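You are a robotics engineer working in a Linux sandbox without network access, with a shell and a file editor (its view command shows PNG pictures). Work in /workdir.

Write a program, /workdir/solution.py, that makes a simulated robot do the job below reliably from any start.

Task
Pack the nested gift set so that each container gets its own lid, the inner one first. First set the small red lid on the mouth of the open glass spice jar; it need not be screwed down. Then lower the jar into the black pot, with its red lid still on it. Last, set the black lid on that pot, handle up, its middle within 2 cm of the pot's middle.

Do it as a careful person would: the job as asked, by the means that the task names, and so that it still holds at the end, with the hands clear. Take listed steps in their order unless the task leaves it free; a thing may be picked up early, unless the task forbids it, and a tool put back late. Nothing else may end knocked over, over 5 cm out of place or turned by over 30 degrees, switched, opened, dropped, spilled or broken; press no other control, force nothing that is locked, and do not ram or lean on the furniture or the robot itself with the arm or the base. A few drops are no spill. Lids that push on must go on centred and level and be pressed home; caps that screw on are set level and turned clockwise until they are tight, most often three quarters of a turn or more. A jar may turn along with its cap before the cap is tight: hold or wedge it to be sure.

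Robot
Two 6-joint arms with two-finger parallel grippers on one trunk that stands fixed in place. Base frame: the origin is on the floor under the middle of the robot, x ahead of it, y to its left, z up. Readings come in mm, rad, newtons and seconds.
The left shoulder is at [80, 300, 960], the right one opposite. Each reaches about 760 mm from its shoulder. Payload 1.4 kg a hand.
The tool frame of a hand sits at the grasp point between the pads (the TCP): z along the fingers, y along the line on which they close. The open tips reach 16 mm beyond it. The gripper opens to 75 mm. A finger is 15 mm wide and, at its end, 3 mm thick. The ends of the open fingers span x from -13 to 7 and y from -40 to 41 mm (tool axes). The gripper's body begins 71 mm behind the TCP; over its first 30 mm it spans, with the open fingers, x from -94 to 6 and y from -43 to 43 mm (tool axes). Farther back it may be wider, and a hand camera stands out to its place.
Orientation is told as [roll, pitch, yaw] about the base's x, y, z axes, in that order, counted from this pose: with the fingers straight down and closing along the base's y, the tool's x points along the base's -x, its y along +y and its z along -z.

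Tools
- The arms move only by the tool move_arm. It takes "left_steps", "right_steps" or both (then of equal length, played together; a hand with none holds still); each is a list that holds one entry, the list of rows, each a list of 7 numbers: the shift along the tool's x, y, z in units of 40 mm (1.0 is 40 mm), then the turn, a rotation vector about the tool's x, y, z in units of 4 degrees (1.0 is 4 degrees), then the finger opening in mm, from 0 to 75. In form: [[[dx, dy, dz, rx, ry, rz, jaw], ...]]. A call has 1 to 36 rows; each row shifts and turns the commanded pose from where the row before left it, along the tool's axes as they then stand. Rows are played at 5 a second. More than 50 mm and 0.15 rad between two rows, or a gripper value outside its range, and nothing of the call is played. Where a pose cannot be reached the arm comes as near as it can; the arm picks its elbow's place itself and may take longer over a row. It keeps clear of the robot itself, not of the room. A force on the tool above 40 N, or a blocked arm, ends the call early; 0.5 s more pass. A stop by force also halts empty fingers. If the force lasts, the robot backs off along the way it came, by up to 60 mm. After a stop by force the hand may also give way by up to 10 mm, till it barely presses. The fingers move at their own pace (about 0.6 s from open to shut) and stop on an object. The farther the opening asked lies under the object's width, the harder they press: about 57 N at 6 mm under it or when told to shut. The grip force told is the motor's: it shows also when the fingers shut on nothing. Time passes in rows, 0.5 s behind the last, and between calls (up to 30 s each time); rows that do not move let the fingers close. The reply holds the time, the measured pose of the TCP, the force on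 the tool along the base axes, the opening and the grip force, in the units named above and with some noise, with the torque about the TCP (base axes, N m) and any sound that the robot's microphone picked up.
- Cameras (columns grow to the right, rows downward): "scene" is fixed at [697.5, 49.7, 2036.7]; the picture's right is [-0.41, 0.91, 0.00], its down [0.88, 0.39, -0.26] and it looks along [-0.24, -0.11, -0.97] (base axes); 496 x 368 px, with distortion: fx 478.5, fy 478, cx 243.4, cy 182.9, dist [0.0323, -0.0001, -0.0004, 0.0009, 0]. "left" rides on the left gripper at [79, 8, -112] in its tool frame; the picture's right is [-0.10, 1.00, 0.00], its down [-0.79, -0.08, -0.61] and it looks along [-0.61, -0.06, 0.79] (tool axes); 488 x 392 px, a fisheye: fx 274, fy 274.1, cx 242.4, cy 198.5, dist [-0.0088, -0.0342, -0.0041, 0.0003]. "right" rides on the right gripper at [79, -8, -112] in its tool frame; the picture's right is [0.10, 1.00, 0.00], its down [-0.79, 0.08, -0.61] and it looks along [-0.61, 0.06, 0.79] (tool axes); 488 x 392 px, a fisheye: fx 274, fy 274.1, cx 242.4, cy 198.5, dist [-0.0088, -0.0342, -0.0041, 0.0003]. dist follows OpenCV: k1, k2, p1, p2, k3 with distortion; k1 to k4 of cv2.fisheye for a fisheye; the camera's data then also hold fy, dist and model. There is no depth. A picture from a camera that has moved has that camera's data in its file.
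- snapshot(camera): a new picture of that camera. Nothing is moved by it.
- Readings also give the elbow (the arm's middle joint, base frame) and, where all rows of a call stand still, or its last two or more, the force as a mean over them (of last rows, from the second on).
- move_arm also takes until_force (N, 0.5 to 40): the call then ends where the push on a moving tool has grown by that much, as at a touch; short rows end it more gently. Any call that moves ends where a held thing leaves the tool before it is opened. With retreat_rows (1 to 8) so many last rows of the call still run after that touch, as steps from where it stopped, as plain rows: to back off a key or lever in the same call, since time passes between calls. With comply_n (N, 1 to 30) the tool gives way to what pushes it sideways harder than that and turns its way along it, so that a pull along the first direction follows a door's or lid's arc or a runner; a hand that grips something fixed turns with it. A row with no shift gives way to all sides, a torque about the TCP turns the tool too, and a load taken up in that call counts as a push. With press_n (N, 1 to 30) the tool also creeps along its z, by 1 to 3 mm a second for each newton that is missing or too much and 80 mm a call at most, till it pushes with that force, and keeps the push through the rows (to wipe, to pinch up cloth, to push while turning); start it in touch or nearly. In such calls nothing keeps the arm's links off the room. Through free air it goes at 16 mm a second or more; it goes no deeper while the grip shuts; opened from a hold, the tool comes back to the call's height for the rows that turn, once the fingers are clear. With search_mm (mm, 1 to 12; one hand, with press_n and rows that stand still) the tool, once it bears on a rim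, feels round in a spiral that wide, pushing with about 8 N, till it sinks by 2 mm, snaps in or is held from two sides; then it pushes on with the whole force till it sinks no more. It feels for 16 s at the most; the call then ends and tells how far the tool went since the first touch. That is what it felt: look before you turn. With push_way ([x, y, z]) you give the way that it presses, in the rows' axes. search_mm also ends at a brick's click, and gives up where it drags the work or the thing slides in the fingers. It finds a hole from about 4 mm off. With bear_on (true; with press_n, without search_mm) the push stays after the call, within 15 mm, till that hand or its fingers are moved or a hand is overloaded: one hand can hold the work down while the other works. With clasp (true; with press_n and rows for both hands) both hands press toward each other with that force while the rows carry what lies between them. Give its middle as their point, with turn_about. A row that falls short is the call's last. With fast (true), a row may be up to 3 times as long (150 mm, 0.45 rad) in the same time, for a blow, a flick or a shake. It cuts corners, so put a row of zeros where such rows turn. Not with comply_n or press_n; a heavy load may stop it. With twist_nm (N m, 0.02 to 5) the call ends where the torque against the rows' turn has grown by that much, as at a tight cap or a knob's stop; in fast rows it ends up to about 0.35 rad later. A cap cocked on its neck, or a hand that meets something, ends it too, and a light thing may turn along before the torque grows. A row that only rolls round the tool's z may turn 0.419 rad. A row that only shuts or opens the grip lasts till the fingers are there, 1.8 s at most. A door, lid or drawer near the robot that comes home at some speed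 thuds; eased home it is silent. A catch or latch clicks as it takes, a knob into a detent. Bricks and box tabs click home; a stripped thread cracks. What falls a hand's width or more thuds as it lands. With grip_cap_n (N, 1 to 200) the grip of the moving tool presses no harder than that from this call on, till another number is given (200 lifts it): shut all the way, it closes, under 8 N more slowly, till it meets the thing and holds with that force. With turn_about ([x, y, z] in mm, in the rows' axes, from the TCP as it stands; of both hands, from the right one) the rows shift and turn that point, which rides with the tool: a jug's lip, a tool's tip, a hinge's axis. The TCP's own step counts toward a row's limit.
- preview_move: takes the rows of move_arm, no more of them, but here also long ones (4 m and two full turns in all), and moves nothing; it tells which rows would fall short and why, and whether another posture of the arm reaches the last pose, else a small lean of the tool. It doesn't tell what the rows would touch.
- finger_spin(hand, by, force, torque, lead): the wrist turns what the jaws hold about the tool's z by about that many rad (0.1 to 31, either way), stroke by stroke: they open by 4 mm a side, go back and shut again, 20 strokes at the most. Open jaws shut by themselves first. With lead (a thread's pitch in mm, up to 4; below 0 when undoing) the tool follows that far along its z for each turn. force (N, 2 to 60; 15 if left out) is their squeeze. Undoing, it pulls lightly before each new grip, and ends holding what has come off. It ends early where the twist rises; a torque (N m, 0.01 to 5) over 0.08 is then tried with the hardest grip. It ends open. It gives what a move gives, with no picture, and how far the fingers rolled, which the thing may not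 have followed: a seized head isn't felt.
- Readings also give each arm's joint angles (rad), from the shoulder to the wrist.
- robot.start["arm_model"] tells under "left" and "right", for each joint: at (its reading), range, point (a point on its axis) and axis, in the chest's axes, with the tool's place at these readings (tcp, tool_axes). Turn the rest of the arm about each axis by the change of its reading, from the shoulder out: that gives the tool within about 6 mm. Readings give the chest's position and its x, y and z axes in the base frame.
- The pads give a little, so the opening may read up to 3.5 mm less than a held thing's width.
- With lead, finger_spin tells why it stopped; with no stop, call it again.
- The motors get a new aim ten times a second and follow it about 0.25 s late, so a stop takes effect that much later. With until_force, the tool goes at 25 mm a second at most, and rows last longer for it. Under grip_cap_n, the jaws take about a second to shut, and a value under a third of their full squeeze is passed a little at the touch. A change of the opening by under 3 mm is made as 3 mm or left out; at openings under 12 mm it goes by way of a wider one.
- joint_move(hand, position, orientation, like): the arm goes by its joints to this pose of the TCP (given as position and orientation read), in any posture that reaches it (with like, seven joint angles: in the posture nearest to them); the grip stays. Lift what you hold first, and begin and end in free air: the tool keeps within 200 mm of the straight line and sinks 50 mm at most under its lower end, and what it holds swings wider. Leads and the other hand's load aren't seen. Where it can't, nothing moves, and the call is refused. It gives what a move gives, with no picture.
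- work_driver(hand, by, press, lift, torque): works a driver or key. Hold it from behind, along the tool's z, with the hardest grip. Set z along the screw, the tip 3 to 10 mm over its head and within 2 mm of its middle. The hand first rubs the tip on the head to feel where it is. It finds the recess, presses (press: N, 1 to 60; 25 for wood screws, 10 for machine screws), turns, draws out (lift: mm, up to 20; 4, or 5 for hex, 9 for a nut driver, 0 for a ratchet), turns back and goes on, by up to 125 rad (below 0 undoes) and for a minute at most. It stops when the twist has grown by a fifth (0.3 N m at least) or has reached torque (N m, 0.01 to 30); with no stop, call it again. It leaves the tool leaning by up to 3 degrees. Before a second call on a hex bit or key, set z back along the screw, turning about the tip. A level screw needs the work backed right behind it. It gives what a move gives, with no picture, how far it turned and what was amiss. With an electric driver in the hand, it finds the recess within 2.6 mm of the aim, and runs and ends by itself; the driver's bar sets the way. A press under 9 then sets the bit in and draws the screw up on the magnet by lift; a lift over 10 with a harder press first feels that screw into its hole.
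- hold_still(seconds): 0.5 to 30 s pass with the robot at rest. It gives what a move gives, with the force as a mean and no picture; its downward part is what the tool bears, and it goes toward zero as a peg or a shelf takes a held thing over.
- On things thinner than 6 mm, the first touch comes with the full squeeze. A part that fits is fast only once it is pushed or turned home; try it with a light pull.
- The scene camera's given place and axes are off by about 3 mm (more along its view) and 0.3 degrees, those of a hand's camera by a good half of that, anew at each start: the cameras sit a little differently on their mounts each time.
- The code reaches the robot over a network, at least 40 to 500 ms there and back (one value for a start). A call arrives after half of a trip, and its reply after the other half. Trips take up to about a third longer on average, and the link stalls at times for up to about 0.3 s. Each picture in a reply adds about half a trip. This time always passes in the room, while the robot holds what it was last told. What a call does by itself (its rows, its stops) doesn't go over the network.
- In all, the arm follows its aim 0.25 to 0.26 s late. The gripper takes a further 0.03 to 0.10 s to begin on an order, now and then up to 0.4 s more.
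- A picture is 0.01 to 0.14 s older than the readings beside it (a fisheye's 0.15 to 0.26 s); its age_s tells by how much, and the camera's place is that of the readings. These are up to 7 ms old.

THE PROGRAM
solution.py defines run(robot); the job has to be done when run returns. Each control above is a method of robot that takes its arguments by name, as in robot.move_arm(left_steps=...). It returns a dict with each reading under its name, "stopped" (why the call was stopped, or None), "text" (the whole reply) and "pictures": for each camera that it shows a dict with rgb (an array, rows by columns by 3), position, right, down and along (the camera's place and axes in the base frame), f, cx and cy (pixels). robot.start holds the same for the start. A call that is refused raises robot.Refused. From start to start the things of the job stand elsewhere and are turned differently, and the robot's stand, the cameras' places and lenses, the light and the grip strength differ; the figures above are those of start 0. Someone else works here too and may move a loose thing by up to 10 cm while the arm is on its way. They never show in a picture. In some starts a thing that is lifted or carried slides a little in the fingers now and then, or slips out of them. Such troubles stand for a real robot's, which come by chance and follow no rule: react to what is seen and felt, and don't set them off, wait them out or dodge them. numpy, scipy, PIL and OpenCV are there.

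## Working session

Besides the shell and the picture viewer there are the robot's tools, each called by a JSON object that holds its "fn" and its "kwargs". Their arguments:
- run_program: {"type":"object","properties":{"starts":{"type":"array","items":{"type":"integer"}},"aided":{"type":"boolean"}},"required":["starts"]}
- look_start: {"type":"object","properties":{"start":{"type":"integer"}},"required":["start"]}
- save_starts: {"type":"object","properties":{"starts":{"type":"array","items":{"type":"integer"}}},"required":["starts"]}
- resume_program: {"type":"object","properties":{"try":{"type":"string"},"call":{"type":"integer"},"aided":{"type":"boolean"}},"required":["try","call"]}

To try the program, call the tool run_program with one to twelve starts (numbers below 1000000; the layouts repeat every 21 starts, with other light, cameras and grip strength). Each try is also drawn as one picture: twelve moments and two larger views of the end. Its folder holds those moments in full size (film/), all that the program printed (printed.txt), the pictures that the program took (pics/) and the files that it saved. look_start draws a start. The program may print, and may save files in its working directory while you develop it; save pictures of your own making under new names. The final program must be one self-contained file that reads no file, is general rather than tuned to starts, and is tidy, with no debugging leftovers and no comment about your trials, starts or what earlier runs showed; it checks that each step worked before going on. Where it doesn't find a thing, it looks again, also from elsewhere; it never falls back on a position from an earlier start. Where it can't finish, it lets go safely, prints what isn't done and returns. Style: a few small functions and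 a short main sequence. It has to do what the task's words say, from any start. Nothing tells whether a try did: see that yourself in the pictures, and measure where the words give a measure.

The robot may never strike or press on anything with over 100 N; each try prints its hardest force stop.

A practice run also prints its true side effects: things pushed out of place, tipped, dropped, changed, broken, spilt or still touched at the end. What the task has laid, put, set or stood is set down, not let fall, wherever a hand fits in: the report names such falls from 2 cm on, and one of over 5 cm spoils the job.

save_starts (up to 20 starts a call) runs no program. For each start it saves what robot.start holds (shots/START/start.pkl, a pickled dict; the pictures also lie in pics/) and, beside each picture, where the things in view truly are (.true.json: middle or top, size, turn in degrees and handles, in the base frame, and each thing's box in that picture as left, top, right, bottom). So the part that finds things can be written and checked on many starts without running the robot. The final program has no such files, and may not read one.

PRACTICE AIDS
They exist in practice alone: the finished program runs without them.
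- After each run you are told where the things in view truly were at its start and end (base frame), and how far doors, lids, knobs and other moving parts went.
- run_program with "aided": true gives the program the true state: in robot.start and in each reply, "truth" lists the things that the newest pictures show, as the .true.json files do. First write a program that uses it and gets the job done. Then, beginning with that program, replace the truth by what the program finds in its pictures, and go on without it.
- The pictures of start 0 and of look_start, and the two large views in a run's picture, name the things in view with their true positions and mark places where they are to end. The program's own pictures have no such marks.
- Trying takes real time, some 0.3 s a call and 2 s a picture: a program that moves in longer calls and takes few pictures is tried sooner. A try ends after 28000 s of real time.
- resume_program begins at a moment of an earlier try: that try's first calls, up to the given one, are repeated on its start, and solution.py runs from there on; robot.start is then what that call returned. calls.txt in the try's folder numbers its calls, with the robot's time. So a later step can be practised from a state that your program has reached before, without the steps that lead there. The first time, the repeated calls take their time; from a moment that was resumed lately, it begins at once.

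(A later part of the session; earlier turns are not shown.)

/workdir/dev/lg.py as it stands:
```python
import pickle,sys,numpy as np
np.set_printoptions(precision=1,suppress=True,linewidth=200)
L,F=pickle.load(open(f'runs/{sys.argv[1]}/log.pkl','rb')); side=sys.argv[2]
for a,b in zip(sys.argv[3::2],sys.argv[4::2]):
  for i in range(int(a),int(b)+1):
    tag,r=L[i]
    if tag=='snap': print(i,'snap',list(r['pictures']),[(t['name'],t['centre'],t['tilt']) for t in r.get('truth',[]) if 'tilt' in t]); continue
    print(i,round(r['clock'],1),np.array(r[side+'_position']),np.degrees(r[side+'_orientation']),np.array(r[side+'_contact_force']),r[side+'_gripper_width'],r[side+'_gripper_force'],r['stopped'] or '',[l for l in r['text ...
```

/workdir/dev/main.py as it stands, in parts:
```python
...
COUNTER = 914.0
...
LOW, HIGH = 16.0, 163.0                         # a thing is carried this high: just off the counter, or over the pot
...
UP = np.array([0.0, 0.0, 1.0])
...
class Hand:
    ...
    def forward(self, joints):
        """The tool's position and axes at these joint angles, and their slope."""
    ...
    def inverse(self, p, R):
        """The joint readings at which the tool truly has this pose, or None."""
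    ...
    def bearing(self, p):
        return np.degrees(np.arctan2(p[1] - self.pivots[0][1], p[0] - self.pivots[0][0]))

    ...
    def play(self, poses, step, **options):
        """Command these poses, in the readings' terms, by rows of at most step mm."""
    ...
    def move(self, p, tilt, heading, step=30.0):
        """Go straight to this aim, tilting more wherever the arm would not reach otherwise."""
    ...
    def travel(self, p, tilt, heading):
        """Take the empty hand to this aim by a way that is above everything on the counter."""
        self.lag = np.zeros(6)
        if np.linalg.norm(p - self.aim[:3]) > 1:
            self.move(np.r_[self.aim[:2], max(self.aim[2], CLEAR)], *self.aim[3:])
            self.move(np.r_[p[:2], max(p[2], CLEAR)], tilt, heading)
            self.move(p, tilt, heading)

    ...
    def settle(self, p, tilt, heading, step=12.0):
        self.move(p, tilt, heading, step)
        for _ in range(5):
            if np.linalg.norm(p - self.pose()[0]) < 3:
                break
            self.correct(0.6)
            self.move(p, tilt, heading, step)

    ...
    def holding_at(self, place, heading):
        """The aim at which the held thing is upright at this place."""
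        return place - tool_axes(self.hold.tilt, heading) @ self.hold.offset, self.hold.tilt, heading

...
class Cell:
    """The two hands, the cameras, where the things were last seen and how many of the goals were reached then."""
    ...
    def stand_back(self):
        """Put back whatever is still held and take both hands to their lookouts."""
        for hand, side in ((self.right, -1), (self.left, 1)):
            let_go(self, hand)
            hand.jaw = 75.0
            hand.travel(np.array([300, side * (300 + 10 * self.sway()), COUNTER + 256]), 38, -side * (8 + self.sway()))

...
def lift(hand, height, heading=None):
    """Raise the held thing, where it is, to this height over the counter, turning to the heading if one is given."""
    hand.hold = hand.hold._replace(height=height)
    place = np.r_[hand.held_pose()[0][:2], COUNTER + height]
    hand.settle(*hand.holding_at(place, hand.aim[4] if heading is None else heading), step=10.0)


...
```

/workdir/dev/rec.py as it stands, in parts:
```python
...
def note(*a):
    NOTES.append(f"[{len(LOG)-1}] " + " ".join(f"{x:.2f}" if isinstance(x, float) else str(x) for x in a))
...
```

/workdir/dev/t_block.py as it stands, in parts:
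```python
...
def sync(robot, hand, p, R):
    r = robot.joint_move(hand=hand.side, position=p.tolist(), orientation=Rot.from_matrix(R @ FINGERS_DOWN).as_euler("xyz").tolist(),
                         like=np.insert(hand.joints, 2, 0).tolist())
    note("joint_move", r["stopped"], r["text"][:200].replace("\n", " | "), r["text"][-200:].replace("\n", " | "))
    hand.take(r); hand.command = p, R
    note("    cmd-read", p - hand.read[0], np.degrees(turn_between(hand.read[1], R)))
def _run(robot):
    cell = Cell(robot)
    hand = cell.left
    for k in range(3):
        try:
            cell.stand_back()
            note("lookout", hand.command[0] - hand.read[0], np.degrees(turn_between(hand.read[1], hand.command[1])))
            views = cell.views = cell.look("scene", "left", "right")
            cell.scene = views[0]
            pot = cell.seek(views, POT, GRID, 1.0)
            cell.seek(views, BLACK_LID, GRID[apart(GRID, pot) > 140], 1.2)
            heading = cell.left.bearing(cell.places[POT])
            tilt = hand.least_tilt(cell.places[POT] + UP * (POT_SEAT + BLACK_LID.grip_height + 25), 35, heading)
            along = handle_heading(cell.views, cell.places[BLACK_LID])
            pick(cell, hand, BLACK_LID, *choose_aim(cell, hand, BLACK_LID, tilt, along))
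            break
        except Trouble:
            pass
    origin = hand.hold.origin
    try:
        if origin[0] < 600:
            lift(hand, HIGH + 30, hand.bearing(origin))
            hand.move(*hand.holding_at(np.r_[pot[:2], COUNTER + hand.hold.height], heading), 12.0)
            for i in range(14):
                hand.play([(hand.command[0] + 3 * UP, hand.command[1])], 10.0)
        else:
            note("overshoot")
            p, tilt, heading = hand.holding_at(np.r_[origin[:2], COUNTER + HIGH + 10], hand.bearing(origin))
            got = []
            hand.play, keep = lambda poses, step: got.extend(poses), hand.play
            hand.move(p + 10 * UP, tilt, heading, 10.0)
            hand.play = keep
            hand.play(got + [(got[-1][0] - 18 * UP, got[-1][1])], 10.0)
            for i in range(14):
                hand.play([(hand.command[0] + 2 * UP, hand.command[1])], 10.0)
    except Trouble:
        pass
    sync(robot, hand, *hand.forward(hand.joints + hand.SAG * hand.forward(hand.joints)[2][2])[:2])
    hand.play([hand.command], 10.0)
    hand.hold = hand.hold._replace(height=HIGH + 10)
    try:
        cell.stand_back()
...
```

```bash
cd /workdir; for s in 215 219; do cat runs/038_start$s/notes.txt | grep -v -E "look (left|right)|find the|fit the (pot|red)" | cut -c1-520 | sed -n '1,100p' | grep -v -E "^\s|Traceback" | head -90; echo; done
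```

```text
[6] lookout [ 0.2 -0.3  0.5] [-0.1 -0.7 -0.3]
[9]   fit the black lid 3 [667.5 269.5 914. ] moved [2.5 4.5 0. ] lean [0. 0.] q 0.98 | err [-0.5 -0.5  0. ] tilt 0
[9]   aim the black lid [ 53.  -12.9] bearing -2.90 (53.046875, np.int64(168)) -16.00
[15]   fit the black lid 3 [666.7 269.4 914. ] moved [-0.7 -0.1 -0. ] lean [-0.  0.] q 0.85 | err [-1.3 -0.6  0. ] tilt 0
[19]   settle left [ 664.4  269.9 1007.8] [ 53.  -12.9] miss [-0.1  0.3  2.8] [-0.  -0.6 -0.2] tilt 53.05 lag [ 4.6  6.2  4.1 -4.2  4.8  3.5] 
[22]   fit the black lid 3 [670.6 265.3 914. ] moved [ 3.9 -4.1  0. ] lean [-0.  0.] q 0.16 | err [60.6 24.3  0. ] tilt 0
[22] TROUBLE the black lid isn't where it was
[25] lookout [-2.6  1.2 -0.1] [ 0.2 -0.   0.1]
[28]   fit the black lid 3 [609.5 240.2 913.7] moved [-0.5  0.2 -0.3] lean [ 0. -0.] q 1.00 | err [-0.5 -0.8 -0.3] tilt 0
[28]   aim the black lid [ 52.2 -16.2] bearing -6.23 (52.1875, np.int64(165)) -16.00
[34]   fit the black lid 3 [609.3 240.1 913.8] moved [-0.3 -0.1  0.1] lean [-0.  0.] q 0.90 | err [-0.8 -0.9 -0.2] tilt 0
[37]   settle left [ 607.   240.8 1007.7] [ 52.2 -16.2] miss [-0.7  0.6 -0.4] [ 0.1 -0.2 -0.2] tilt 52.19 lag [ 1.9  7.1 -9.9  2.7  1.6  2.3] 
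[40]   fit the black lid 3 [609.6 240.  914.4] moved [ 0.4 -0.1  0.5] lean [-0.  0.] q 0.82 | err [-0.4 -0.9  0.4] tilt 0
[57]   sink left [607.4 240.7 978.2] [ 52.2 -16.2] miss [ 0.2  0.2 -0.1] [ 0.2 -0.2  0. ] tilt 52.19 lag [  1.3   5.3 -11.5  12.4  -2.6   0.9] -0.08
[58]   grip left 0.00 -> 11.60
[61]   fit the black lid 3 [609.1 239.7 914.6] moved [-0.5 -0.3  0.2] lean [-0. -0.] q 0.65 | err [-0.9 -0.3  0.6] tilt 0
[62]     cmd-read [13.6 -3.4 30.1] 33.24 [-1.  -5.9 -0.3] joints [  1.3 -22.5 -14.8 -68.   -7.7   4.6]
[63]     cmd-read [14.6 -4.2 39. ] 41.85 [-1.1 -6.9 -0.5] joints [  2.  -30.8 -27.3 -64.  -10.2   2.7]
[64]     cmd-read [15.3 -3.8 39.8] 42.77 [-1.2 -7.1 -0.4] joints [  0.9 -30.5 -28.6 -66.3 -10.8   4.2]
[64]   settle left [608.6 241.4 993.7] [ 52.3 -16.2] miss [-1.4  0.2 -1.7] [ 0.4  0.6 -0. ] tilt 52.29 lag [  2.3   6.2 -16.9  13.5  -3.    2.5] 
[67]   fit the black lid 3 [607.4 239.7 927.2] moved [-0.1 -0.   0.5] lean [-0.1  0.3] q 0.69 | err [-1.7 -0.1  1.2] tilt 1
[67]   hold [48.8 -0.9 40.1] -> [48.5 -1.  39.7] 52.29 -> 51.23 w 11.60
[67] overshoot
[68]     cmd-read [ 3.2 -1.8 53.9] 54.01 [-1.5 -9.3  0.1] joints [  2.3 -68.3  -0.8 -95.1   1.    6.7]
[69]     cmd-read [ 3.5 -1.8 55.4] 55.53 [-1.5 -9.2  0. ] joints [  1.6 -60.1 -21.1 -82.   -1.3   5.5]
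[70]     cmd-read [ 3.3 -1.9 51.4] 51.53 [-1.4 -8.6 -0. ] joints [  1.7 -51.1 -26.  -74.   -1.7   5.4]
[71]     cmd-read [ 4.1 -2.1 45.3] 45.52 [-1.3 -7.8  0.1] joints [  2.4 -39.9 -27.3 -69.8   0.3   6.2]
[72]     cmd-read [ 6.3 -2.2 41.5] 42.02 [-1.3 -7.4  0.1] joints [  2.1 -26.9 -36.  -68.    0.2   6.2]
[73]     cmd-read [ 7.2 -2.5 38.9] 39.63 [-1.2 -7.1  0. ] joints [  2.3 -19.5 -40.1 -66.3  -0.4   5.9]
[74]     cmd-read [ 7.  -2.1 39.2] 39.87 [-1.2 -7.1  0. ] joints [  1.4 -18.9 -43.  -64.1  -1.    5.3]
[75]     cmd-read [ 6.8 -2.1 38.8] 39.44 [-1.2 -7.1  0. ] joints [  1.5 -19.9 -39.6 -66.5  -1.    5.3]
[76]     cmd-read [ 5.9 -2.4 38.8] 39.31 [-1.2 -7.1  0. ] joints [  2.4 -24.5 -32.6 -68.9  -0.3   6. ]
[77]     cmd-read [ 6.2 -2.  38.3] 38.84 [-1.2 -7.1  0.1] joints [  2.  -20.9 -37.4 -66.7   1.2   6.6]
[78]     cmd-read [ 5.4 -1.7 38.5] 38.90 [-1.2 -7.1  0.1] joints [  1.6 -24.5 -32.8 -67.7   0.8   6.3]
[79]     cmd-read [ 6.  -2.9 38.5] 39.06 [-1.2 -7.1  0. ] joints [  3.7 -19.  -41.9 -65.2   1.    6.1]
[80]     cmd-read [ 5.6 -2.  37.9] 38.35 [-1.2 -7.1  0.1] joints [  2.2 -21.5 -35.9 -67.6   1.4   6.7]
[81]     cmd-read [ 5.  -1.4 37.1] 37.45 [-1.2 -6.8  0.1] joints [  0.8 -17.8 -42.9 -60.3  -0.6   5.5]
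[82]     cmd-read [ 5.8 -1.6 36.3] 36.78 [-1.2 -6.8  0.1] joints [  1.  -10.  -53.9 -57.   -0.4   5.6]
[83] joint_move None clock: 106.0 | left_position: [606.2, 237.5, 1184.9] | left_orientation: [0.134, -1.047, -0.249] | left_contact_force: [6.2, -1.1, -0.1] | left_ft_torque: [0.03, 0.04, -0.02] | left_gripper_width: 11.6 | left_gri t angles: [-0.049, -0.288, 0.0, 1.342, 1.438, 1.461, -0.147] | right_elbow: [4.9, -296.9, 1213.0] | chest position: [0.2, 0.2, 960.0] | chest axes: [[1.0, 0.0, -0.0001], [0.0, 1.0, 0.0], [0.0001, 0.0, 1.0]]
[83]     cmd-read [ 4.6 -0.8 37.5] [-0.8 -7.3 -0. ]
[84]     cmd-read [ 4.5 -1.1 37.8] 38.11 [-0.8 -7.4  0. ] joints [  2.  -48.6  16.5 -97.9   3.1  -0.3]
[84] == let_go left
[85]   fit the black lid 1 [ 611.5  240.4 1107.5] moved [-0.1  0.3  4.1] lean [-4.6  0.9] q 0.65 | err [1.7 0.9 3.4] tilt 4
[85]   hold [48.5 -1.  39.7] -> [48.4 -0.7 39.5] 51.23 -> 51.42 w 11.60
[86]     cmd-read [ 3.5 -1.  50.3] 50.47 [-1.3 -8.6  0.1] joints [  1.  -52.6 -21.2 -78.1   1.1   4.4]
[87]     cmd-read [ 5.4 -2.4 35.7] 36.18 [-1.1 -6.8 -0. ] joints [  2.7 -29.7 -15.8 -74.6  -0.    3.7]
[88]     cmd-read [ 3.3 -0.2 48.7] 48.83 [-1.3 -8.7  0.1] joints [ -0.9 -65.2   9.4 -97.5  -0.7   3.9]
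[89]     cmd-read [ 3.  -0.6 42.7] 42.82 [-1.1 -7.6  0.1] joints [  0.2 -46.2  -9.4 -77.9   0.4   3.6]
[89]   settle left [ 610.9  241.1 1149.5] [51.4 -6.3] miss [ 0.4 -0.3  2. ] [ 0.  -0.  -0.1] tilt 55.03 lag [  0.3   9.5 -44.7  21.3  -2.5   3.4] 
[90]     cmd-read [ 2.4 -0.6 50.8] 50.91 [-1.3 -8.8  0.2] joints [  0.6 -60.3  -8.1 -86.2   1.7   5. ]
[91]     cmd-read [ 4.4 -0.7 38.7] 39.00 [-1.1 -7.4  0.3] joints [  0.9 -48.3  10.9 -93.3   3.9   5.6]
[92]     cmd-read [ 2.5 -0.5 52.5] 52.54 [-1.4 -9.3  0.1] joints [  -0.   -72.4   11.7 -102.6   -0.2    3.5]
[93]     cmd-read [ 2.1 -0.6 48.9] 48.97 [-1.2 -8.5  0.1] joints [  0.6 -56.3  -9.2 -83.5   1.    3.4]
[93]   settle left [ 608.6  240.4 1149.5] [51.4 -6.3] miss [ 0.4  0.1 -0.6] [0.  0.2 0. ] tilt 55.03 lag [  0.4  -4.8 -26.7   6.2  -0.5   4.6] 
[94]     cmd-read [11.8 -0.9 47.6] 49.01 [-0.9 -8.2 -0.6] joints [ -3.4 -54.5 -12.5 -75.5 -12.   -6.3]
[95]     cmd-read [11.6 -0.4 48.5] 49.89 [-0.9 -8.5 -0.8] joints [ -5.6 -60.   -5.1 -82.6 -17.   -9.6]
[95]   settle left [ 608.7  240.5 1009. ] [ 51.4 -16.2] miss [ 1.2 -1.1 -0.3] [0.1 0.4 0.5] tilt 51.42 lag [ -1.5 -12.1 -11.5  -2.   -4.    1.8] 
[96]     cmd-read [11.5 -1.4 48.8] 50.16 [-0.9 -8.6 -0.4] joints [ -2.  -62.1  -2.4 -85.2  -9.5  -3.2]
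[97]     cmd-read [10.8 -1.2 48.5] 49.72 [-0.9 -8.5 -0.4] joints [ -1.9 -65.1   3.2 -87.4  -8.5  -2.8]
[98]     cmd-read [11.5 -1.1 48.5] 49.86 [-0.9 -8.7 -0.4] joints [ -2.5 -64.7   4.4 -92.1  -9.5  -3.9]
[99]     cmd-read [12.  -1.  48.2] 49.73 [-0.9 -8.5 -0.4] joints [ -2.3 -60.5  -2.9 -85.5  -7.9  -3.4]
[100]     cmd-read [13.  -0.8 49.9] 51.54 [-0.9 -8.5 -0.3] joints [ -2.7 -58.3 -12.6 -78.1  -7.8  -3.6]
[101]     cmd-read [13.2 -1.3 47.2] 49.02 [-0.9 -8.3 -0.4] joints [ -2.1 -52.8 -12.2 -79.8  -8.7  -3.2]
[102]     cmd-read [13.  -1.6 46.4] 48.19 [-0.8 -8.  -0.4] joints [ -1.2 -51.  -14.4 -75.2  -7.5  -2.9]
[103]     cmd-read [13.1 -1.8 44.5] 46.47 [-0.8 -7.9 -0.4] joints [ -0.7 -48.5 -12.2 -77.8  -7.1  -2.7]
[104]     cmd-read [13.3 -2.1 44.2] 46.22 [-0.8 -7.8 -0.4] joints [ -0.  -46.5 -15.1 -74.8  -6.5  -2.3]
[105]     cmd-read [13.2 -1.2 42.6] 44.59 [-0.9 -7.6 -0.3] joints [ -2.2 -45.3 -12.1 -76.3  -8.1  -1.1]
[106]     cmd-read [13.3 -1.8 40.5] 42.68 [-0.9 -7.5 -0.3] joints [ -1.2 -42.3  -9.6 -79.5  -8.   -0.3]
[107]     cmd-read [14.2 -1.6 41.3] 43.69 [-0.9 -7.5 -0.2] joints [ -1.6 -40.5 -15.  -77.   -6.9   0.9]
[108]     cmd-read [14.8 -1.9 40. ] 42.67 [-0.7 -7.5 -0.3] joints [ -0.4 -36.9 -16.  -78.   -5.7  -2.7]
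[109]     cmd-read [15.1 -1.6 38. ] 40.88 [-0.7 -7.3 -0.4] joints [ -1.3 -32.9 -16.2 -78.2  -6.9  -4.3]
[110]     cmd-read [15.3 -1.9 36.1] 39.29 [-0.9 -7.2 -0.2] joints [ -1.3 -30.5 -12.8 -83.2  -7.1   0.5]
[111]     cmd-read [15.6 -2.2 34.2] 37.62 [-0.9 -7.  -0.3] joints [ -0.7 -26.3 -13.4 -83.2  -7.2   0.8]
[112]     cmd-read [14.9 -2.2 31.8] 35.23 [-0.8 -6.6 -0.3] joints [ -0.2 -23.8 -11.6 -81.4  -5.9   0.5]
[113]     cmd-read [15.1 -1.8 31.7] 35.14 [-0.8 -6.4 -0.2] joints [ -1.1 -21.4 -16.9 -75.   -6.5   0.3]
[114]     cmd-read [15.3 -1.5 31.6] 35.15 [-0.8 -6.4 -0.2] joints [ -1.9 -20.5 -19.1 -72.4  -7.1  -0.5]
[115]     cmd-read [15.8 -1.5 31.1] 34.95 [-0.8 -6.3 -0.2] joints [ -1.8 -18.4 -20.8 -72.2  -6.4   0.1]
[116]     cmd-read [16.5 -1.7 35.7] 39.37 [-0.9 -7.1 -0.2] joints [ -1.4 -26.7 -19.2 -78.1  -6.3   0.4]
[117]     cmd-read [17.1 -1.8 34.1] 38.18 [-0.9 -7.2 -0.2] joints [ -1.5 -25.4 -13.2 -87.7  -6.2   0.6]
[118]     cmd-read [15.3 -1.5 32.3] 35.81 [-0.7 -6.4 -0.3] joints [ -1.4 -22.1 -19.6 -70.3  -6.3  -1.8]
[119]     cmd-read [14.1 -2.1 30.7] 33.79 [-0.7 -6.1 -0.2] joints [  0.3 -23.  -14.8 -69.5  -4.4   0.5]
[120]     cmd-read [12.7 -1.  28.6] 31.26 [-0.7 -5.8 -0.2] joints [ -2.2 -24.7  -6.8 -71.   -6.4  -0.3]
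[121]     cmd-read [11.3 -1.3 26.8] 29.07 [-0.7 -5.4 -0.2] joints [ -1.2 -24.3  -5.5 -64.8  -5.8  -0.1]
[122]     cmd-read [10.  -0.9 24.7] 26.71 [-0.6 -5.  -0.1] joints [ -1.4 -24.4  -2.3 -60.9  -4.7   0.3]
[123]     cmd-read [ 8.8 -0.5 22.7] 24.39 [-0.6 -4.4 -0.2] joints [ -2.6 -21.4  -6.1 -48.8  -7.6  -1.3]
[124]     cmd-read [ 7.5  0.  20.8] 22.14 [-0.5 -3.9 -0.2] joints [ -3.2 -21.5  -3.4 -44.4  -6.7  -0.5]
[125]     cmd-read [ 6.2 -0.2 18.5] 19.51 [-0.5 -3.5 -0.2] joints [ -2.8 -21.3   0.5 -41.1  -7.9  -1.1]
[125]   sink left [608.7 240.5 968. ] [ 51.4 -16.2] miss [ 2.6 -0.1  9.2] [-0.1 -1.4  0.1] tilt 51.42 lag [ -2.8 -18.5 -40.7  89.2  -3.8   1.1] 9.17
[127]   grip left 35.60 -> 35.60
[131] lookout [-2.  -0.1 -1.4] [0.1 0.6 0.3]

[6] lookout [0.2 0.2 0.8] [-0.1 -0.4 -0.4]
[9]   fit the black lid 3 [553.9 265.7 914. ] moved [-1.1  0.7  0. ] lean [0. 0.] q 0.98 | err [ 4.9 -4.3  0. ] tilt 0
[9]   aim the black lid [68.1 21. ] bearing -3.98 (68.0859375, np.int64(21)) -158.00
[15]   fit the black lid 3 [553.8 265.6 914.2] moved [-0.1 -0.1  0.1] lean [-0.  0.] q 0.91 | err [ 4.8 -4.3  0.2] tilt 0
[18]   settle left [ 551.2  264.6 1007.3] [68.1 21. ] miss [-1.1 -0.3 -0.2] [-0.1  0.1  0. ] tilt 68.09 lag [-2.2  6.8 -8.  -1.1 -2.2 -2.2] 
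[21]   fit the black lid 3 [554.4 265.9 914.5] moved [0.6 0.2 0.3] lean [0. 0.] q 0.92 | err [ 5.4 -4.1  0.5] tilt 0
[39]   sink left [551.8 264.9 977.6] [68.1 21. ] miss [ 0.5 -0.2  0.2] [-0.   0.1  0.1] tilt 68.09 lag [-2.3 -0.6 -6.1 12.7 -3.9 -4.7] 0.17
[40]   grip left 0.00 -> 11.50
[43]   fit the black lid 3 [554.7 264.9 914.4] moved [ 0.3 -0.9 -0.1] lean [0. 0.] q 0.92 | err [ 5.7 -4.   0.4] tilt 0
[44]     cmd-read [ 9.9 -0.9 25.4] 27.30 [-1.3 -5.6  0.3] joints [ -2.3 -18.3  -8.2 -74.2   3.2  -2.3]
[45]     cmd-read [11.5  0.2 44.2] 45.70 [-1.8 -7.7  0.4] joints [ -5.1 -50.1 -22.6 -67.1   3.8  -3. ]
[46]     cmd-read [12.7  0.6 47.6] 49.26 [-1.7 -8.7  0.8] joints [ -3.7 -51.4 -21.6 -83.   13.   -3.9]
[47]     cmd-read [12.   1.3 47.8] 49.34 [-1.8 -8.8  0.9] joints [ -5.  -53.6 -17.  -88.7  12.2  -3.4]
[48]     cmd-read [11.6  1.4 47.9] 49.32 [-1.8 -9.   1. ] joints [ -3.9 -53.9 -15.  -91.6  15.7  -2.3]
[48]   settle left [553.6 265.9 993.5] [68. 21.] miss [-0.1 -0.3 -1.1] [ 0.2  1.3 -0.3] tilt 68.01 lag [ -5.1 -13.  -21.6  11.4  -4.5  -5.5] 
[51]   fit the black lid 3 [553.2 265.8 925.6] moved [-1.4  0.6  0.4] lean [ 3.  -3.3] q 0.75 | err [ 6.  -5.2 -0.5] tilt 2
[51]   hold [57.8 -1.5 25.5] -> [61.6 -0.5 26. ] 68.01 -> 68.59 w 11.50
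[52]     cmd-read [ 4.7  1.  44.5] 44.73 [-0.5 -8.1 -0.3] joints [ -5.3 -25.5 -32.7 -83.9  -8.7  -7.5]
[53]     cmd-read [ 6.3  0.2 44.2] 44.69 [-0.4 -8.6 -0.2] joints [  -2.   -27.3  -22.7 -100.3   -3.2   -7. ]
[54]     cmd-read [ 7.4 -0.7 43.6] 44.27 [-0.4 -8.6 -0.2] joints [   0.1  -25.   -21.8 -104.3   -1.6   -6.7]
[55]     cmd-read [ 7.9 -0.7 42.8] 43.56 [-0.4 -8.6 -0.1] joints [   0.9  -24.1  -18.9 -108.2    0.4   -6.4]
[55]   settle left [ 551.5  266.4 1173.8] [68.6 -4.1] miss [-1.4  0.6  1.7] [-0.1  0.   0. ] tilt 68.59 lag [ -1.3   4.8  -5.2 -19.1  -3.7  -5.6] 
[56]     cmd-read [ 1.  -4.1 49.5] 49.66 [-5.1 -7.2 -0.5] joints [   3.8  -30.7  -15.4 -108.3   -3.5   -7.6]
[57]     cmd-read [-0.6 -2.9 51.5] 51.57 [-4.9 -7.  -0.6] joints [  3.6 -28.  -33.7 -87.7  -4.7  -8.1]
[58]     cmd-read [-1.3 -2.4 50.1] 50.16 [-4.8 -6.8 -0.6] joints [  3.6 -32.2 -23.1 -91.1  -4.8  -8. ]
[59]     cmd-read [-2.  -2.1 50.1] 50.16 [-4.7 -6.8 -0.5] joints [  4.7 -32.2 -25.5 -86.6  -1.7  -7.5]
[60]     cmd-read [-2.5 -1.2 50.1] 50.16 [-4.7 -6.8 -0.5] joints [  3.8 -39.6 -12.5 -92.3  -2.6  -7.7]
[61]     cmd-read [-2.9 -1.4 49.9] 49.98 [-4.9 -6.9 -0.5] joints [   4.5  -65.7   42.4 -124.    -2.    -6.8]
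[62] STOP None clock: 98.3 | left_position: [563.4, -74.4, 1207.1] | left_orientation: [0.002, -1.342, -0.584] | left_contact_force: [0.0, 0.0, -3.7] | left_ft_torque: [-0.02, -0.03, 0.07] | left_gripper_width: 11.5 | left_gripper_force: 57.8 | left_joint angles: [0.658, 0.794, 0.0, 0.33, 0.675, 1.642, 0.016] | left_elbow: [225.0
[62] TROUBLE the left arm stopped short (out of reach)
[62]     cmd-read [-2.5 -1.4 52.2] 52.26 [-4.8 -6.8 -0.5] joints [   3.8   19.9 -138.8  -27.5   -3.6   -7.7]
[63] joint_move None clock: 99.7 | left_position: [563.3, -73.8, 1206.6] | left_orientation: [-0.003, -1.337, -0.579] | left_contact_force: [0.9, -0.5, -2.3] | left_ft_torque: [-0.01, -0.06, 0.02] | left_gripper_width: 11.5 | left_gr t angles: [-0.052, -0.283, 0.0, 1.335, 1.443, 1.449, -0.152] | right_elbow: [6.0, -297.1, 1212.8] | chest position: [0.1, 0.1, 960.1] | chest axes: [[1.0, 0.0, -0.0001], [0.0, 1.0, 0.0], [0.0001, 0.0, 1.0]]
[63]     cmd-read [-2.4  1.  49.3] [-5.1 -6.7 -0.1]
[64] STOP stopped in row 1 (left hand): the arm was blocked; the commanded pose is now the measured one clock: 101.4 | left_position: [559.5, -70.8, 1166.2] | left_orientation: [0.021, -1.207, -0.604] | left_contact_force: [-0.1, 0.7, -3.1] | left_mean force: [1.46, -0.86, -2.61] | left_ft_torque: [-0.15, -0.19, -0.01] | left_gripper_width: 11.5 | left_gripper_force: 57.9 | left_joint angles: [0.656, 0.81, 0.0, 0.361
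[64] TROUBLE the left arm stopped short (stopped in row 1 (left hand): the arm was blocked; the commanded pose is now the measured one)
[64]     cmd-read [ 1.4 -2.  89.7] 89.70 [ -9.6 -12.7  -0. ] joints [   2.1 -229.6  289.5 -337.3    2.8   -1.9]
<run_path>.Trouble: the left arm stopped short (stopped in row 1 (left hand): the arm was blocked; the commanded pose is now the measured one)

[64] cpu 6.23
```

```bash
cd /workdir; python - <<'E'
s=open('dev/t_block.py').read()
i=s.index('def _run(robot)')
s=s[:i]+'''def _run(robot):
    cell = Cell(robot)
    hand = cell.left
    for spot, tilt, d in (((660, 440), 50, 2.0), ((430, 440), 45, 2.0), ((660, 440), 50, 6.0)):
        cell.stand_back()
        sync(robot, hand, *hand.command)
        hand.jaw = 0.0
        hand.travel(np.r_[spot, COUNTER + 40], tilt, hand.bearing(spot))
        hand.settle(np.r_[spot, COUNTER + 10], tilt, hand.bearing(spot))
        hand.load = 1e-9
        try:
            hand.play([(hand.command[0] - 38 * UP, hand.command[1])], 5.0)
            for i in range(25):
                hand.play([(hand.command[0] - d * UP, hand.command[1])], 10.0)
                note("read", hand.read[0])
        except Trouble:
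            pass
        hand.load = 0
        hand.jaw = 20.0
'''
open('dev/t_block2.py','w').write(s)
E
cat dev/main.py dev/rec.py dev/t_block2.py > solution.py
```

```text
(no output)
```

{"fn": "run_program", "kwargs": {"starts": [219], "aided": true}}

```text
start 219: the program crashed; ended at 69 s after 43 calls; force stops 0; side effects: none; picture: runs/039_start219/film.png
truly, at the start (base frame, mm): lid middle [510.0, -270.0, 923.0], turned -90.0 degrees; paprika jar middle [605.0, -333.0, 964.0], turned 151.0 degrees; black pot middle [563.0, -70.0, 983.0], turned -167.0 degrees; black pot lid middle [549.0, 270.0, 949.0], turned -158.0 degrees
truly, at the end (base frame, mm): lid middle [510.0, -270.0, 923.0], turned -90.0 degrees; paprika jar middle [605.0, -333.0, 964.0], turned 151.0 degrees; black pot middle [563.0, -70.0, 983.0], turned -167.0 degrees; black pot lid middle [549.0, 270.0, 949.0], turned -158.0 degrees; serving platter middle [750.0, 605.0, 928.0], turned 0.0 degrees
Traceback (most recent call last):
  File "solution.py", line 912, in run
    _run(Recorder(robot))
    ~~~~^^^^^^^^^^^^^^^^^
  File "solution.py", line 941, in _run
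    cell.stand_back()
    ~~~~~~~~~~~~~~~^^
  File "solution.py", line 511, in stand_back
    hand.travel(np.array([300, side * (300 + 10 * self.sway()), COUNTER + 256]), 38, -side * (8 + self.sway()))
    ~~~~~~~~~~~^^^^^^^^^^^^^^^^^^^^^^^^^^^^^^^^^^^^^^^^^^^^^^^^^^^^^^^^^^^^^^^^^^^^^^^^^^^^^^^^^^^^^^^^^^^^^^^^
  File "solution.py", line 424, in travel
    self.move(np.r_[self.aim[:2], max(self.aim[2], CLEAR)], *self.aim[3:])
    ~~~~~~~~~^^^^^^^^^^^^^^^^^^^^^^^^^^^^^^^^^^^^^^^^^^^^^^^^^^^^^^^^^^^^^
  File "solution.py", line 418, in move
    self.play(poses, step)
    ~~~~~~~~~^^^^^^^^^^^^^
  File "solution.py", line 924, in play2
    _play(self, poses, step, **o)
    ~~~~~^^^^^^^^^^^^^^^^^^^^^^^^
  File "solution.py", line 405, in play
    raise Trouble(f"the {self.side} arm stopped short ({stop})")
<run_path>.Trouble: the left arm stopped short (out of reach)
```

```bash
cd /workdir; cat runs/039_start219/notes.txt | cut -c1-420 | grep -v -E "^\s|Traceback" | head -90; python dev/lg.py 039_start219 left 10 43
```

```text
[7] joint_move None clock: 13.1 | left_position: [300.2, 300.0, 1168.7] | left_orientation: [0.003, -0.653, -0.14] | left_contact_force: [1.9, -0.6, 1.8] | left_ft_torque: [-0.02, 0.06, 0.05] | left_gripper_width: 75.1 | left_grippe t_joint angles: [-0.056, -0.279, 0.0, 1.332, 1.445, 1.442, -0.154] | right_elbow: [7.0, -297.1, 1214.0] | chest position: [-0.0, 0.1, 960.1] | chest axes: [[1.0, 0.0, 0.0], [0.0, 1.0, 0.0
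[7]     cmd-read [-0.2 -0.   1.3] [-0.2 -0.6 -0.1]
[16]   settle left [660. 440. 924.] [50.  13.1] miss [ 4.  -0.2 12.9] [ 0.5 -3.7 -0.2] tilt 50.00 lag [ -5.5  17.6  91.5 -32.1   6.9  -1.1] 
[17]     cmd-read [-28.9  -1.5 -90.2] 94.71 [-1.9 11.3  0.8] joints [ -3.9  69.  101.2  29.2  14.7  -5.1]
[18]     cmd-read [-30.   -1.8 -92. ] 96.77 [-2.  11.7  0.7] joints [ -4.1  69.7 101.5  35.1  13.5  -5.1]
[18] read [672.7 442.4 934.1]
[19]     cmd-read [-31.3  -2.  -93.9] 98.98 [-2.1 12.1  0.8] joints [ -4.1  68.  105.7  39.6  14.4  -4.7]
[19] read [674.  442.6 934. ]
[20]     cmd-read [-31.7  -2.1 -95.8] 100.91 [-2.1 12.2  0.8] joints [ -4.   69.6 109.3  36.6  14.5  -5.2]
[20] read [674.4 442.7 933.9]
[21]     cmd-read [-31.8  -2.1 -97.7] 102.75 [-2.1 12.2  0.8] joints [ -4.   70.4 115.1  29.8  14.5  -5.2]
[21] read [674.5 442.7 933.8]
[22]     cmd-read [-31.8  -2.1 -99.5] 104.46 [-2.1 12.2  0.8] joints [ -4.   72.1 119.6  23.7  14.5  -5.2]
[22] read [674.5 442.7 933.6]
[23]     cmd-read [ -31.8   -2.1 -101.5] 106.37 [-2.1 12.2  0.8] joints [ -4.   73.9 124.5  17.   14.5  -5.2]
[23] read [674.5 442.7 933.6]
[24]     cmd-read [ -31.7   -2.4 -103.4] 108.16 [-2.1 12.2  0.8] joints [ -3.4  76.7 127.6  11.1  15.   -4.9]
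[24] read [674.4 443.  933.5]
[25]     cmd-read [ -31.7   -2.3 -105.3] 109.98 [-2.1 12.2  0.8] joints [ -3.6  78.5 132.1   4.8  14.9  -5. ]
[25] read [674.4 442.9 933.4]
[26]     cmd-read [ -31.8   -2.2 -107.2] 111.82 [-2.1 12.2  0.8] joints [ -3.8  79.9 137.3  -1.9  14.7  -5.1]
[26] read [674.5 442.8 933.3]
[27]     cmd-read [ -31.8   -2.4 -109. ] 113.55 [-2.1 12.2  0.8] joints [ -3.5  81.  142.5  -8.1  15.   -4.9]
[27] read [674.5 443.  933.1]
[28]     cmd-read [ -31.8   -2.3 -110.9] 115.37 [-2.1 12.2  0.8] joints [ -3.6  82.8 147.  -14.4  14.8  -5. ]
[28] read [674.5 442.9 933. ]
[29]     cmd-read [ -31.8   -2.4 -112.8] 117.20 [-2.1 12.2  0.8] joints [ -3.5  85.4 150.6 -20.6  15.   -4.9]
[29] read [674.5 443.  932.9]
[30]     cmd-read [ -31.9   -2.4 -114.5] 118.87 [-2.1 12.2  0.8] joints [ -3.5  87.  154.7 -26.4  15.   -4.9]
[30] read [674.6 443.  932.6]
[31]     cmd-read [ -31.9   -2.4 -116.4] 120.70 [-2.1 12.2  0.8] joints [ -3.5  88.8 159.3 -32.7  15.   -4.9]
[31] read [674.6 443.  932.5]
[32]     cmd-read [ -32.    -2.5 -118.3] 122.56 [-2.1 12.2  0.8] joints [ -3.4  88.8 166.4 -39.9  15.1  -4.9]
[32] read [674.7 443.1 932.4]
[33]     cmd-read [ -31.9   -2.6 -120.2] 124.37 [-2.1 12.1  0.8] joints [ -3.   90.3 172.2 -48.2  15.4  -5.3]
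[33] read [674.6 443.2 932.3]
[34]     cmd-read [ -32.    -2.4 -122.1] 126.23 [-2.1 12.1  0.8] joints [ -3.5  91.9 177.2 -54.7  15.1  -5.5]
[34] read [674.7 443.  932.2]
[35]     cmd-read [ -32.    -2.4 -123.9] 127.97 [-2.1 12.1  0.8] joints [ -3.5  94.7 179.9 -60.2  15.1  -5.5]
[35] read [674.7 443.  932. ]
[36]     cmd-read [ -32.1   -2.5 -125.7] 129.74 [-2.1 12.1  0.6] joints [ -3.8  96.5 184.2 -66.2  13.   -6.5]
[36] read [674.8 443.1 931.8]
[37]     cmd-read [ -32.1   -2.5 -127.5] 131.48 [-2.1 12.1  0.7] joints [ -3.5  98.2 188.5 -72.3  14.5  -6.8]
[37] read [674.8 443.1 931.6]
[38]     cmd-read [ -32.1   -2.6 -129.1] 133.04 [-2.1 12.2  0.6] joints [ -3.5 100.1 190.8 -75.5  13.7  -7.8]
[38] read [674.8 443.2 931.2]
[39]     cmd-read [ -31.9   -3.  -129.9] 133.77 [-2.  12.1  0.6] joints [ -2.7 101.4 193.5 -81.5  14.4  -7.4]
[39] read [674.6 443.6 930. ]
[40]     cmd-read [ -31.8   -2.9 -130.3] 134.14 [-1.9 11.9  0.6] joints [ -2.6 102.  197.4 -90.   14.6  -8.5]
[40] read [674.5 443.5 928.4]
[41]     cmd-read [ -31.9   -3.  -129.6] 133.48 [-1.9 11.7  0.6] joints [ -2.6 102.2 196.8 -92.6  14.6  -7.9]
[41] read [674.6 443.6 925.7]
[42]     cmd-read [ -31.8   -3.1 -130.7] 134.53 [-1.9 11.7  0.5] joints [ -2.8 104.3 197.9 -95.7  12.6  -8.9]
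[42] read [674.5 443.7 924.8]
[43] STOP None clock: 68.3 | left_position: [640.7, 433.1, 1172.4] | left_orientation: [-0.034, -1.138, 0.244] | left_contact_force: [-5.3, -2.0, -2.2] | left_ft_torque: [0.06, -0.11, 0.07] | left_gripper_width: 74.7 | left_gripper_force: 0.1 | left_joint angles: [-0.232, 0.787, 0.0, 0.3, 0.916, 1.55, 0.005] | left_elbow: [261.0,
[43] TROUBLE the left arm stopped short (out of reach)
<run_path>.Trouble: the left arm stopped short (out of reach)

[43] cpu 1.10
10 21.6 [661.1 438.6 941.6] [ -0.2 -48.5  12.9] [12.1  3.2  1.7] 0.0 44.8  
11 23.5 [665.4 439.1 939.5] [ -0.2 -51.3  12.8] [9.7 2.3 3.4] 0.0 44.5  
12 25.1 [664.7 439.2 938.5] [ -0.1 -52.8  12.8] [-7.9 -1.9  2.3] 0.0 44.9  
13 26.3 [664.8 439.7 938.6] [ -0.3 -53.1  12.9] [3.3 0.5 7.6] 0.0 44.9  
14 27.6 [664.5 439.9 938.1] [ -0.3 -53.7  13.1] [2.8 0.  7.7] 0.0 44.4  
15 28.8 [664.2 439.7 937.5] [ -0.6 -53.8  13.2] [ 1.8 -0.3  8.9] 0.0 44.6  
16 30.1 [664.  439.8 936.9] [ -0.6 -53.7  13.4] [-4.5 -1.1  8.7] 0.0 44.9  
17 32.7 [671.6 442.1 934.3] [ -0.7 -57.   13.5] [-7.5 -2.5 14.2] 0.0 44.4  
18 33.9 [672.7 442.4 934.1] [ -0.7 -57.4  13.5] [-12.   -3.4  14.3] 0.0 44.5  
19 35.2 [674.  442.6 934. ] [ -0.7 -57.8  13.5] [-8.2 -2.8 13.7] 0.0 44.5  
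20 36.5 [674.4 442.7 933.9] [ -0.7 -57.9  13.5] [-8.1 -1.8 16. ] 0.0 44.6  
21 37.8 [674.5 442.7 933.8] [ -0.7 -57.9  13.5] [-3.8 -1.2 18.7] 0.0 45.0  
22 39.1 [674.5 442.7 933.6] [ -0.7 -57.9  13.5] [-3.9 -0.5 18.8] 0.0 44.9  
23 40.3 [674.5 442.7 933.6] [ -0.7 -57.9  13.5] [-3.8 -1.4 19.1] 0.0 44.3  
24 41.6 [674.4 443.  933.5] [ -0.7 -57.9  13.5] [-6.  -1.3 20.4] 0.0 44.6  
25 42.8 [674.4 442.9 933.4] [ -0.7 -57.9  13.5] [-2.4 -2.6 22.1] 0.0 44.6  
26 44.1 [674.5 442.8 933.3] [ -0.7 -57.9  13.5] [-3.7 -0.2 21.8] 0.0 44.0  
27 45.4 [674.5 443.  933.1] [ -0.7 -57.9  13.5] [-3.4 -1.1 22.2] 0.0 43.7  
28 46.7 [674.5 442.9 933. ] [ -0.7 -57.9  13.5] [-2.5 -1.2 22.9] 0.0 44.6  
29 48.0 [674.5 443.  932.9] [ -0.7 -57.9  13.5] [-2.  -1.2 23.3] 0.0 44.8  
30 49.3 [674.6 443.  932.6] [ -0.7 -57.9  13.5] [-6.5 -2.9 23.9] 0.0 44.7  
31 50.6 [674.6 443.  932.5] [ -0.7 -57.9  13.5] [-5.  -2.8 24.4] 0.0 44.5  
32 51.8 [674.7 443.1 932.4] [ -0.7 -57.9  13.5] [-2.2 -0.6 25.9] 0.0 44.4  
33 53.0 [674.6 443.2 932.3] [ -0.8 -57.9  13.6] [-2.9 -1.5 26.1] 0.0 44.4  
34 54.4 [674.7 443.  932.2] [ -0.8 -57.9  13.6] [-1.9 -0.6 27.3] 0.0 44.0  
35 55.7 [674.7 443.  932. ] [ -0.8 -57.9  13.6] [-2.5 -1.3 28.4] 0.0 44.7  
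36 57.0 [674.8 443.1 931.8] [ -0.8 -57.9  13.7] [-3.  -0.9 28.6] 0.0 44.6  
37 58.3 [674.8 443.1 931.6] [ -0.9 -57.9  13.7] [-3.4 -1.1 29.1] 0.0 44.4  
38 59.7 [674.8 443.2 931.2] [ -0.9 -57.9  13.8] [-4.1 -1.4 29.5] 0.0 44.7  
39 60.9 [674.6 443.6 930. ] [ -0.9 -57.8  13.8] [-3.8 -1.6 30.3] 0.0 45.0  
40 62.1 [674.5 443.5 928.4] [ -1.  -57.6  13.9] [-3.3 -0.4 29.5] 0.0 44.5  
41 63.4 [674.6 443.6 925.7] [ -1.  -57.4  13.9] [-5.3 -1.7 29.4] 0.0 44.3  
42 64.7 [674.5 443.7 924.8] [ -1.  -57.4  14. ] [-5.6 -2.  31.6] 0.0 45.0  
43 68.3 [ 640.7  433.1 1172.4] [ -1.9 -65.2  14. ] [-5.3 -2.  -2.2] 74.7 0.1  
```

```bash
cd /workdir; python - <<'E'
s=open('dev/t_block.py').read()
i=s.index('    origin = hand.hold.origin')
s=s[:i]+'''    origin = hand.hold.origin
    try:
        lift(hand, HIGH + 30, hand.bearing(origin))
        p, tilt, heading = hand.holding_at(np.r_[pot[:2], COUNTER + hand.hold.height], heading)
        hand.move(p, tilt + 3, heading, 12.0)
        q = hand.inverse(p, hand.aimed_axes)
        q = q + hand.lag + hand.SAG * hand.forward(q)[2][2]
        for d in ([0, 0, 0, -0.008, 0, 0], [0, 0, 0.0, 0.008, 0, 0], [0, -0.003, 0, 0, 0, 0], [0, -0.003, 0, -0.004, 0, 0], [0, -0.002, -0.004, -0.004, 0, 0]):
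            note("d", 1000 * np.array(d))
            for i in range(10 if d[1] == 0 else 14):
                q = q + d
                hand.play([hand.forward(q)[:2]], 10.0)
                note("       q-read", 1000 * (q - hand.joints))
    except Trouble:
        pass
'''
open('dev/t_block.py','w').write(s)
E
cat dev/main.py dev/rec.py dev/t_block.py > solution.py
```

```text
(no output)
```

{"fn": "run_program", "kwargs": {"starts": [219,215], "aided": true}}

```text
start 219: the program ran to its end; ended at 98 s after 61 calls; force stops 0; side effects: black pot lid is still touched; picture: runs/040_start219/film.png
truly, at the start (base frame, mm): lid middle [510.0, -270.0, 923.0], turned -90.0 degrees; paprika jar middle [605.0, -333.0, 964.0], turned 151.0 degrees; black pot middle [563.0, -70.0, 983.0], turned -167.0 degrees; black pot lid middle [549.0, 270.0, 949.0], turned -158.0 degrees
truly, at the end (base frame, mm): lid middle [510.0, -270.0, 923.0], turned -90.0 degrees; paprika jar middle [605.0, -333.0, 964.0], turned 151.0 degrees; black pot middle [563.0, -70.0, 983.0], turned -167.0 degrees; black pot lid middle [568.0, -67.0, 1105.0], turned 144.0 degrees; butcher block board middle [965.0, -110.0, 933.0], turned -90.0 degrees

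start 215: the program ran to its end; ended at 131 s after 102 calls; force stops 0; side effects: black pot lid is still touched; picture: runs/040_start215/film.png
truly, at the start (base frame, mm): lid middle [560.0, -220.0, 923.0], turned -90.0 degrees; paprika jar middle [699.0, -269.0, 964.0], turned -116.0 degrees; black pot middle [498.0, -27.0, 983.0], turned -108.0 degrees; black pot lid middle [668.0, 270.0, 949.0], turned -16.0 degrees
truly, at the end (base frame, mm): lid middle [560.0, -220.0, 923.0], turned -90.0 degrees; paprika jar middle [699.0, -269.0, 964.0], turned -116.0 degrees; black pot middle [498.0, -27.0, 983.0], turned -108.0 degrees; black pot lid middle [483.0, -16.0, 1181.0], turned -37.0 degrees
```

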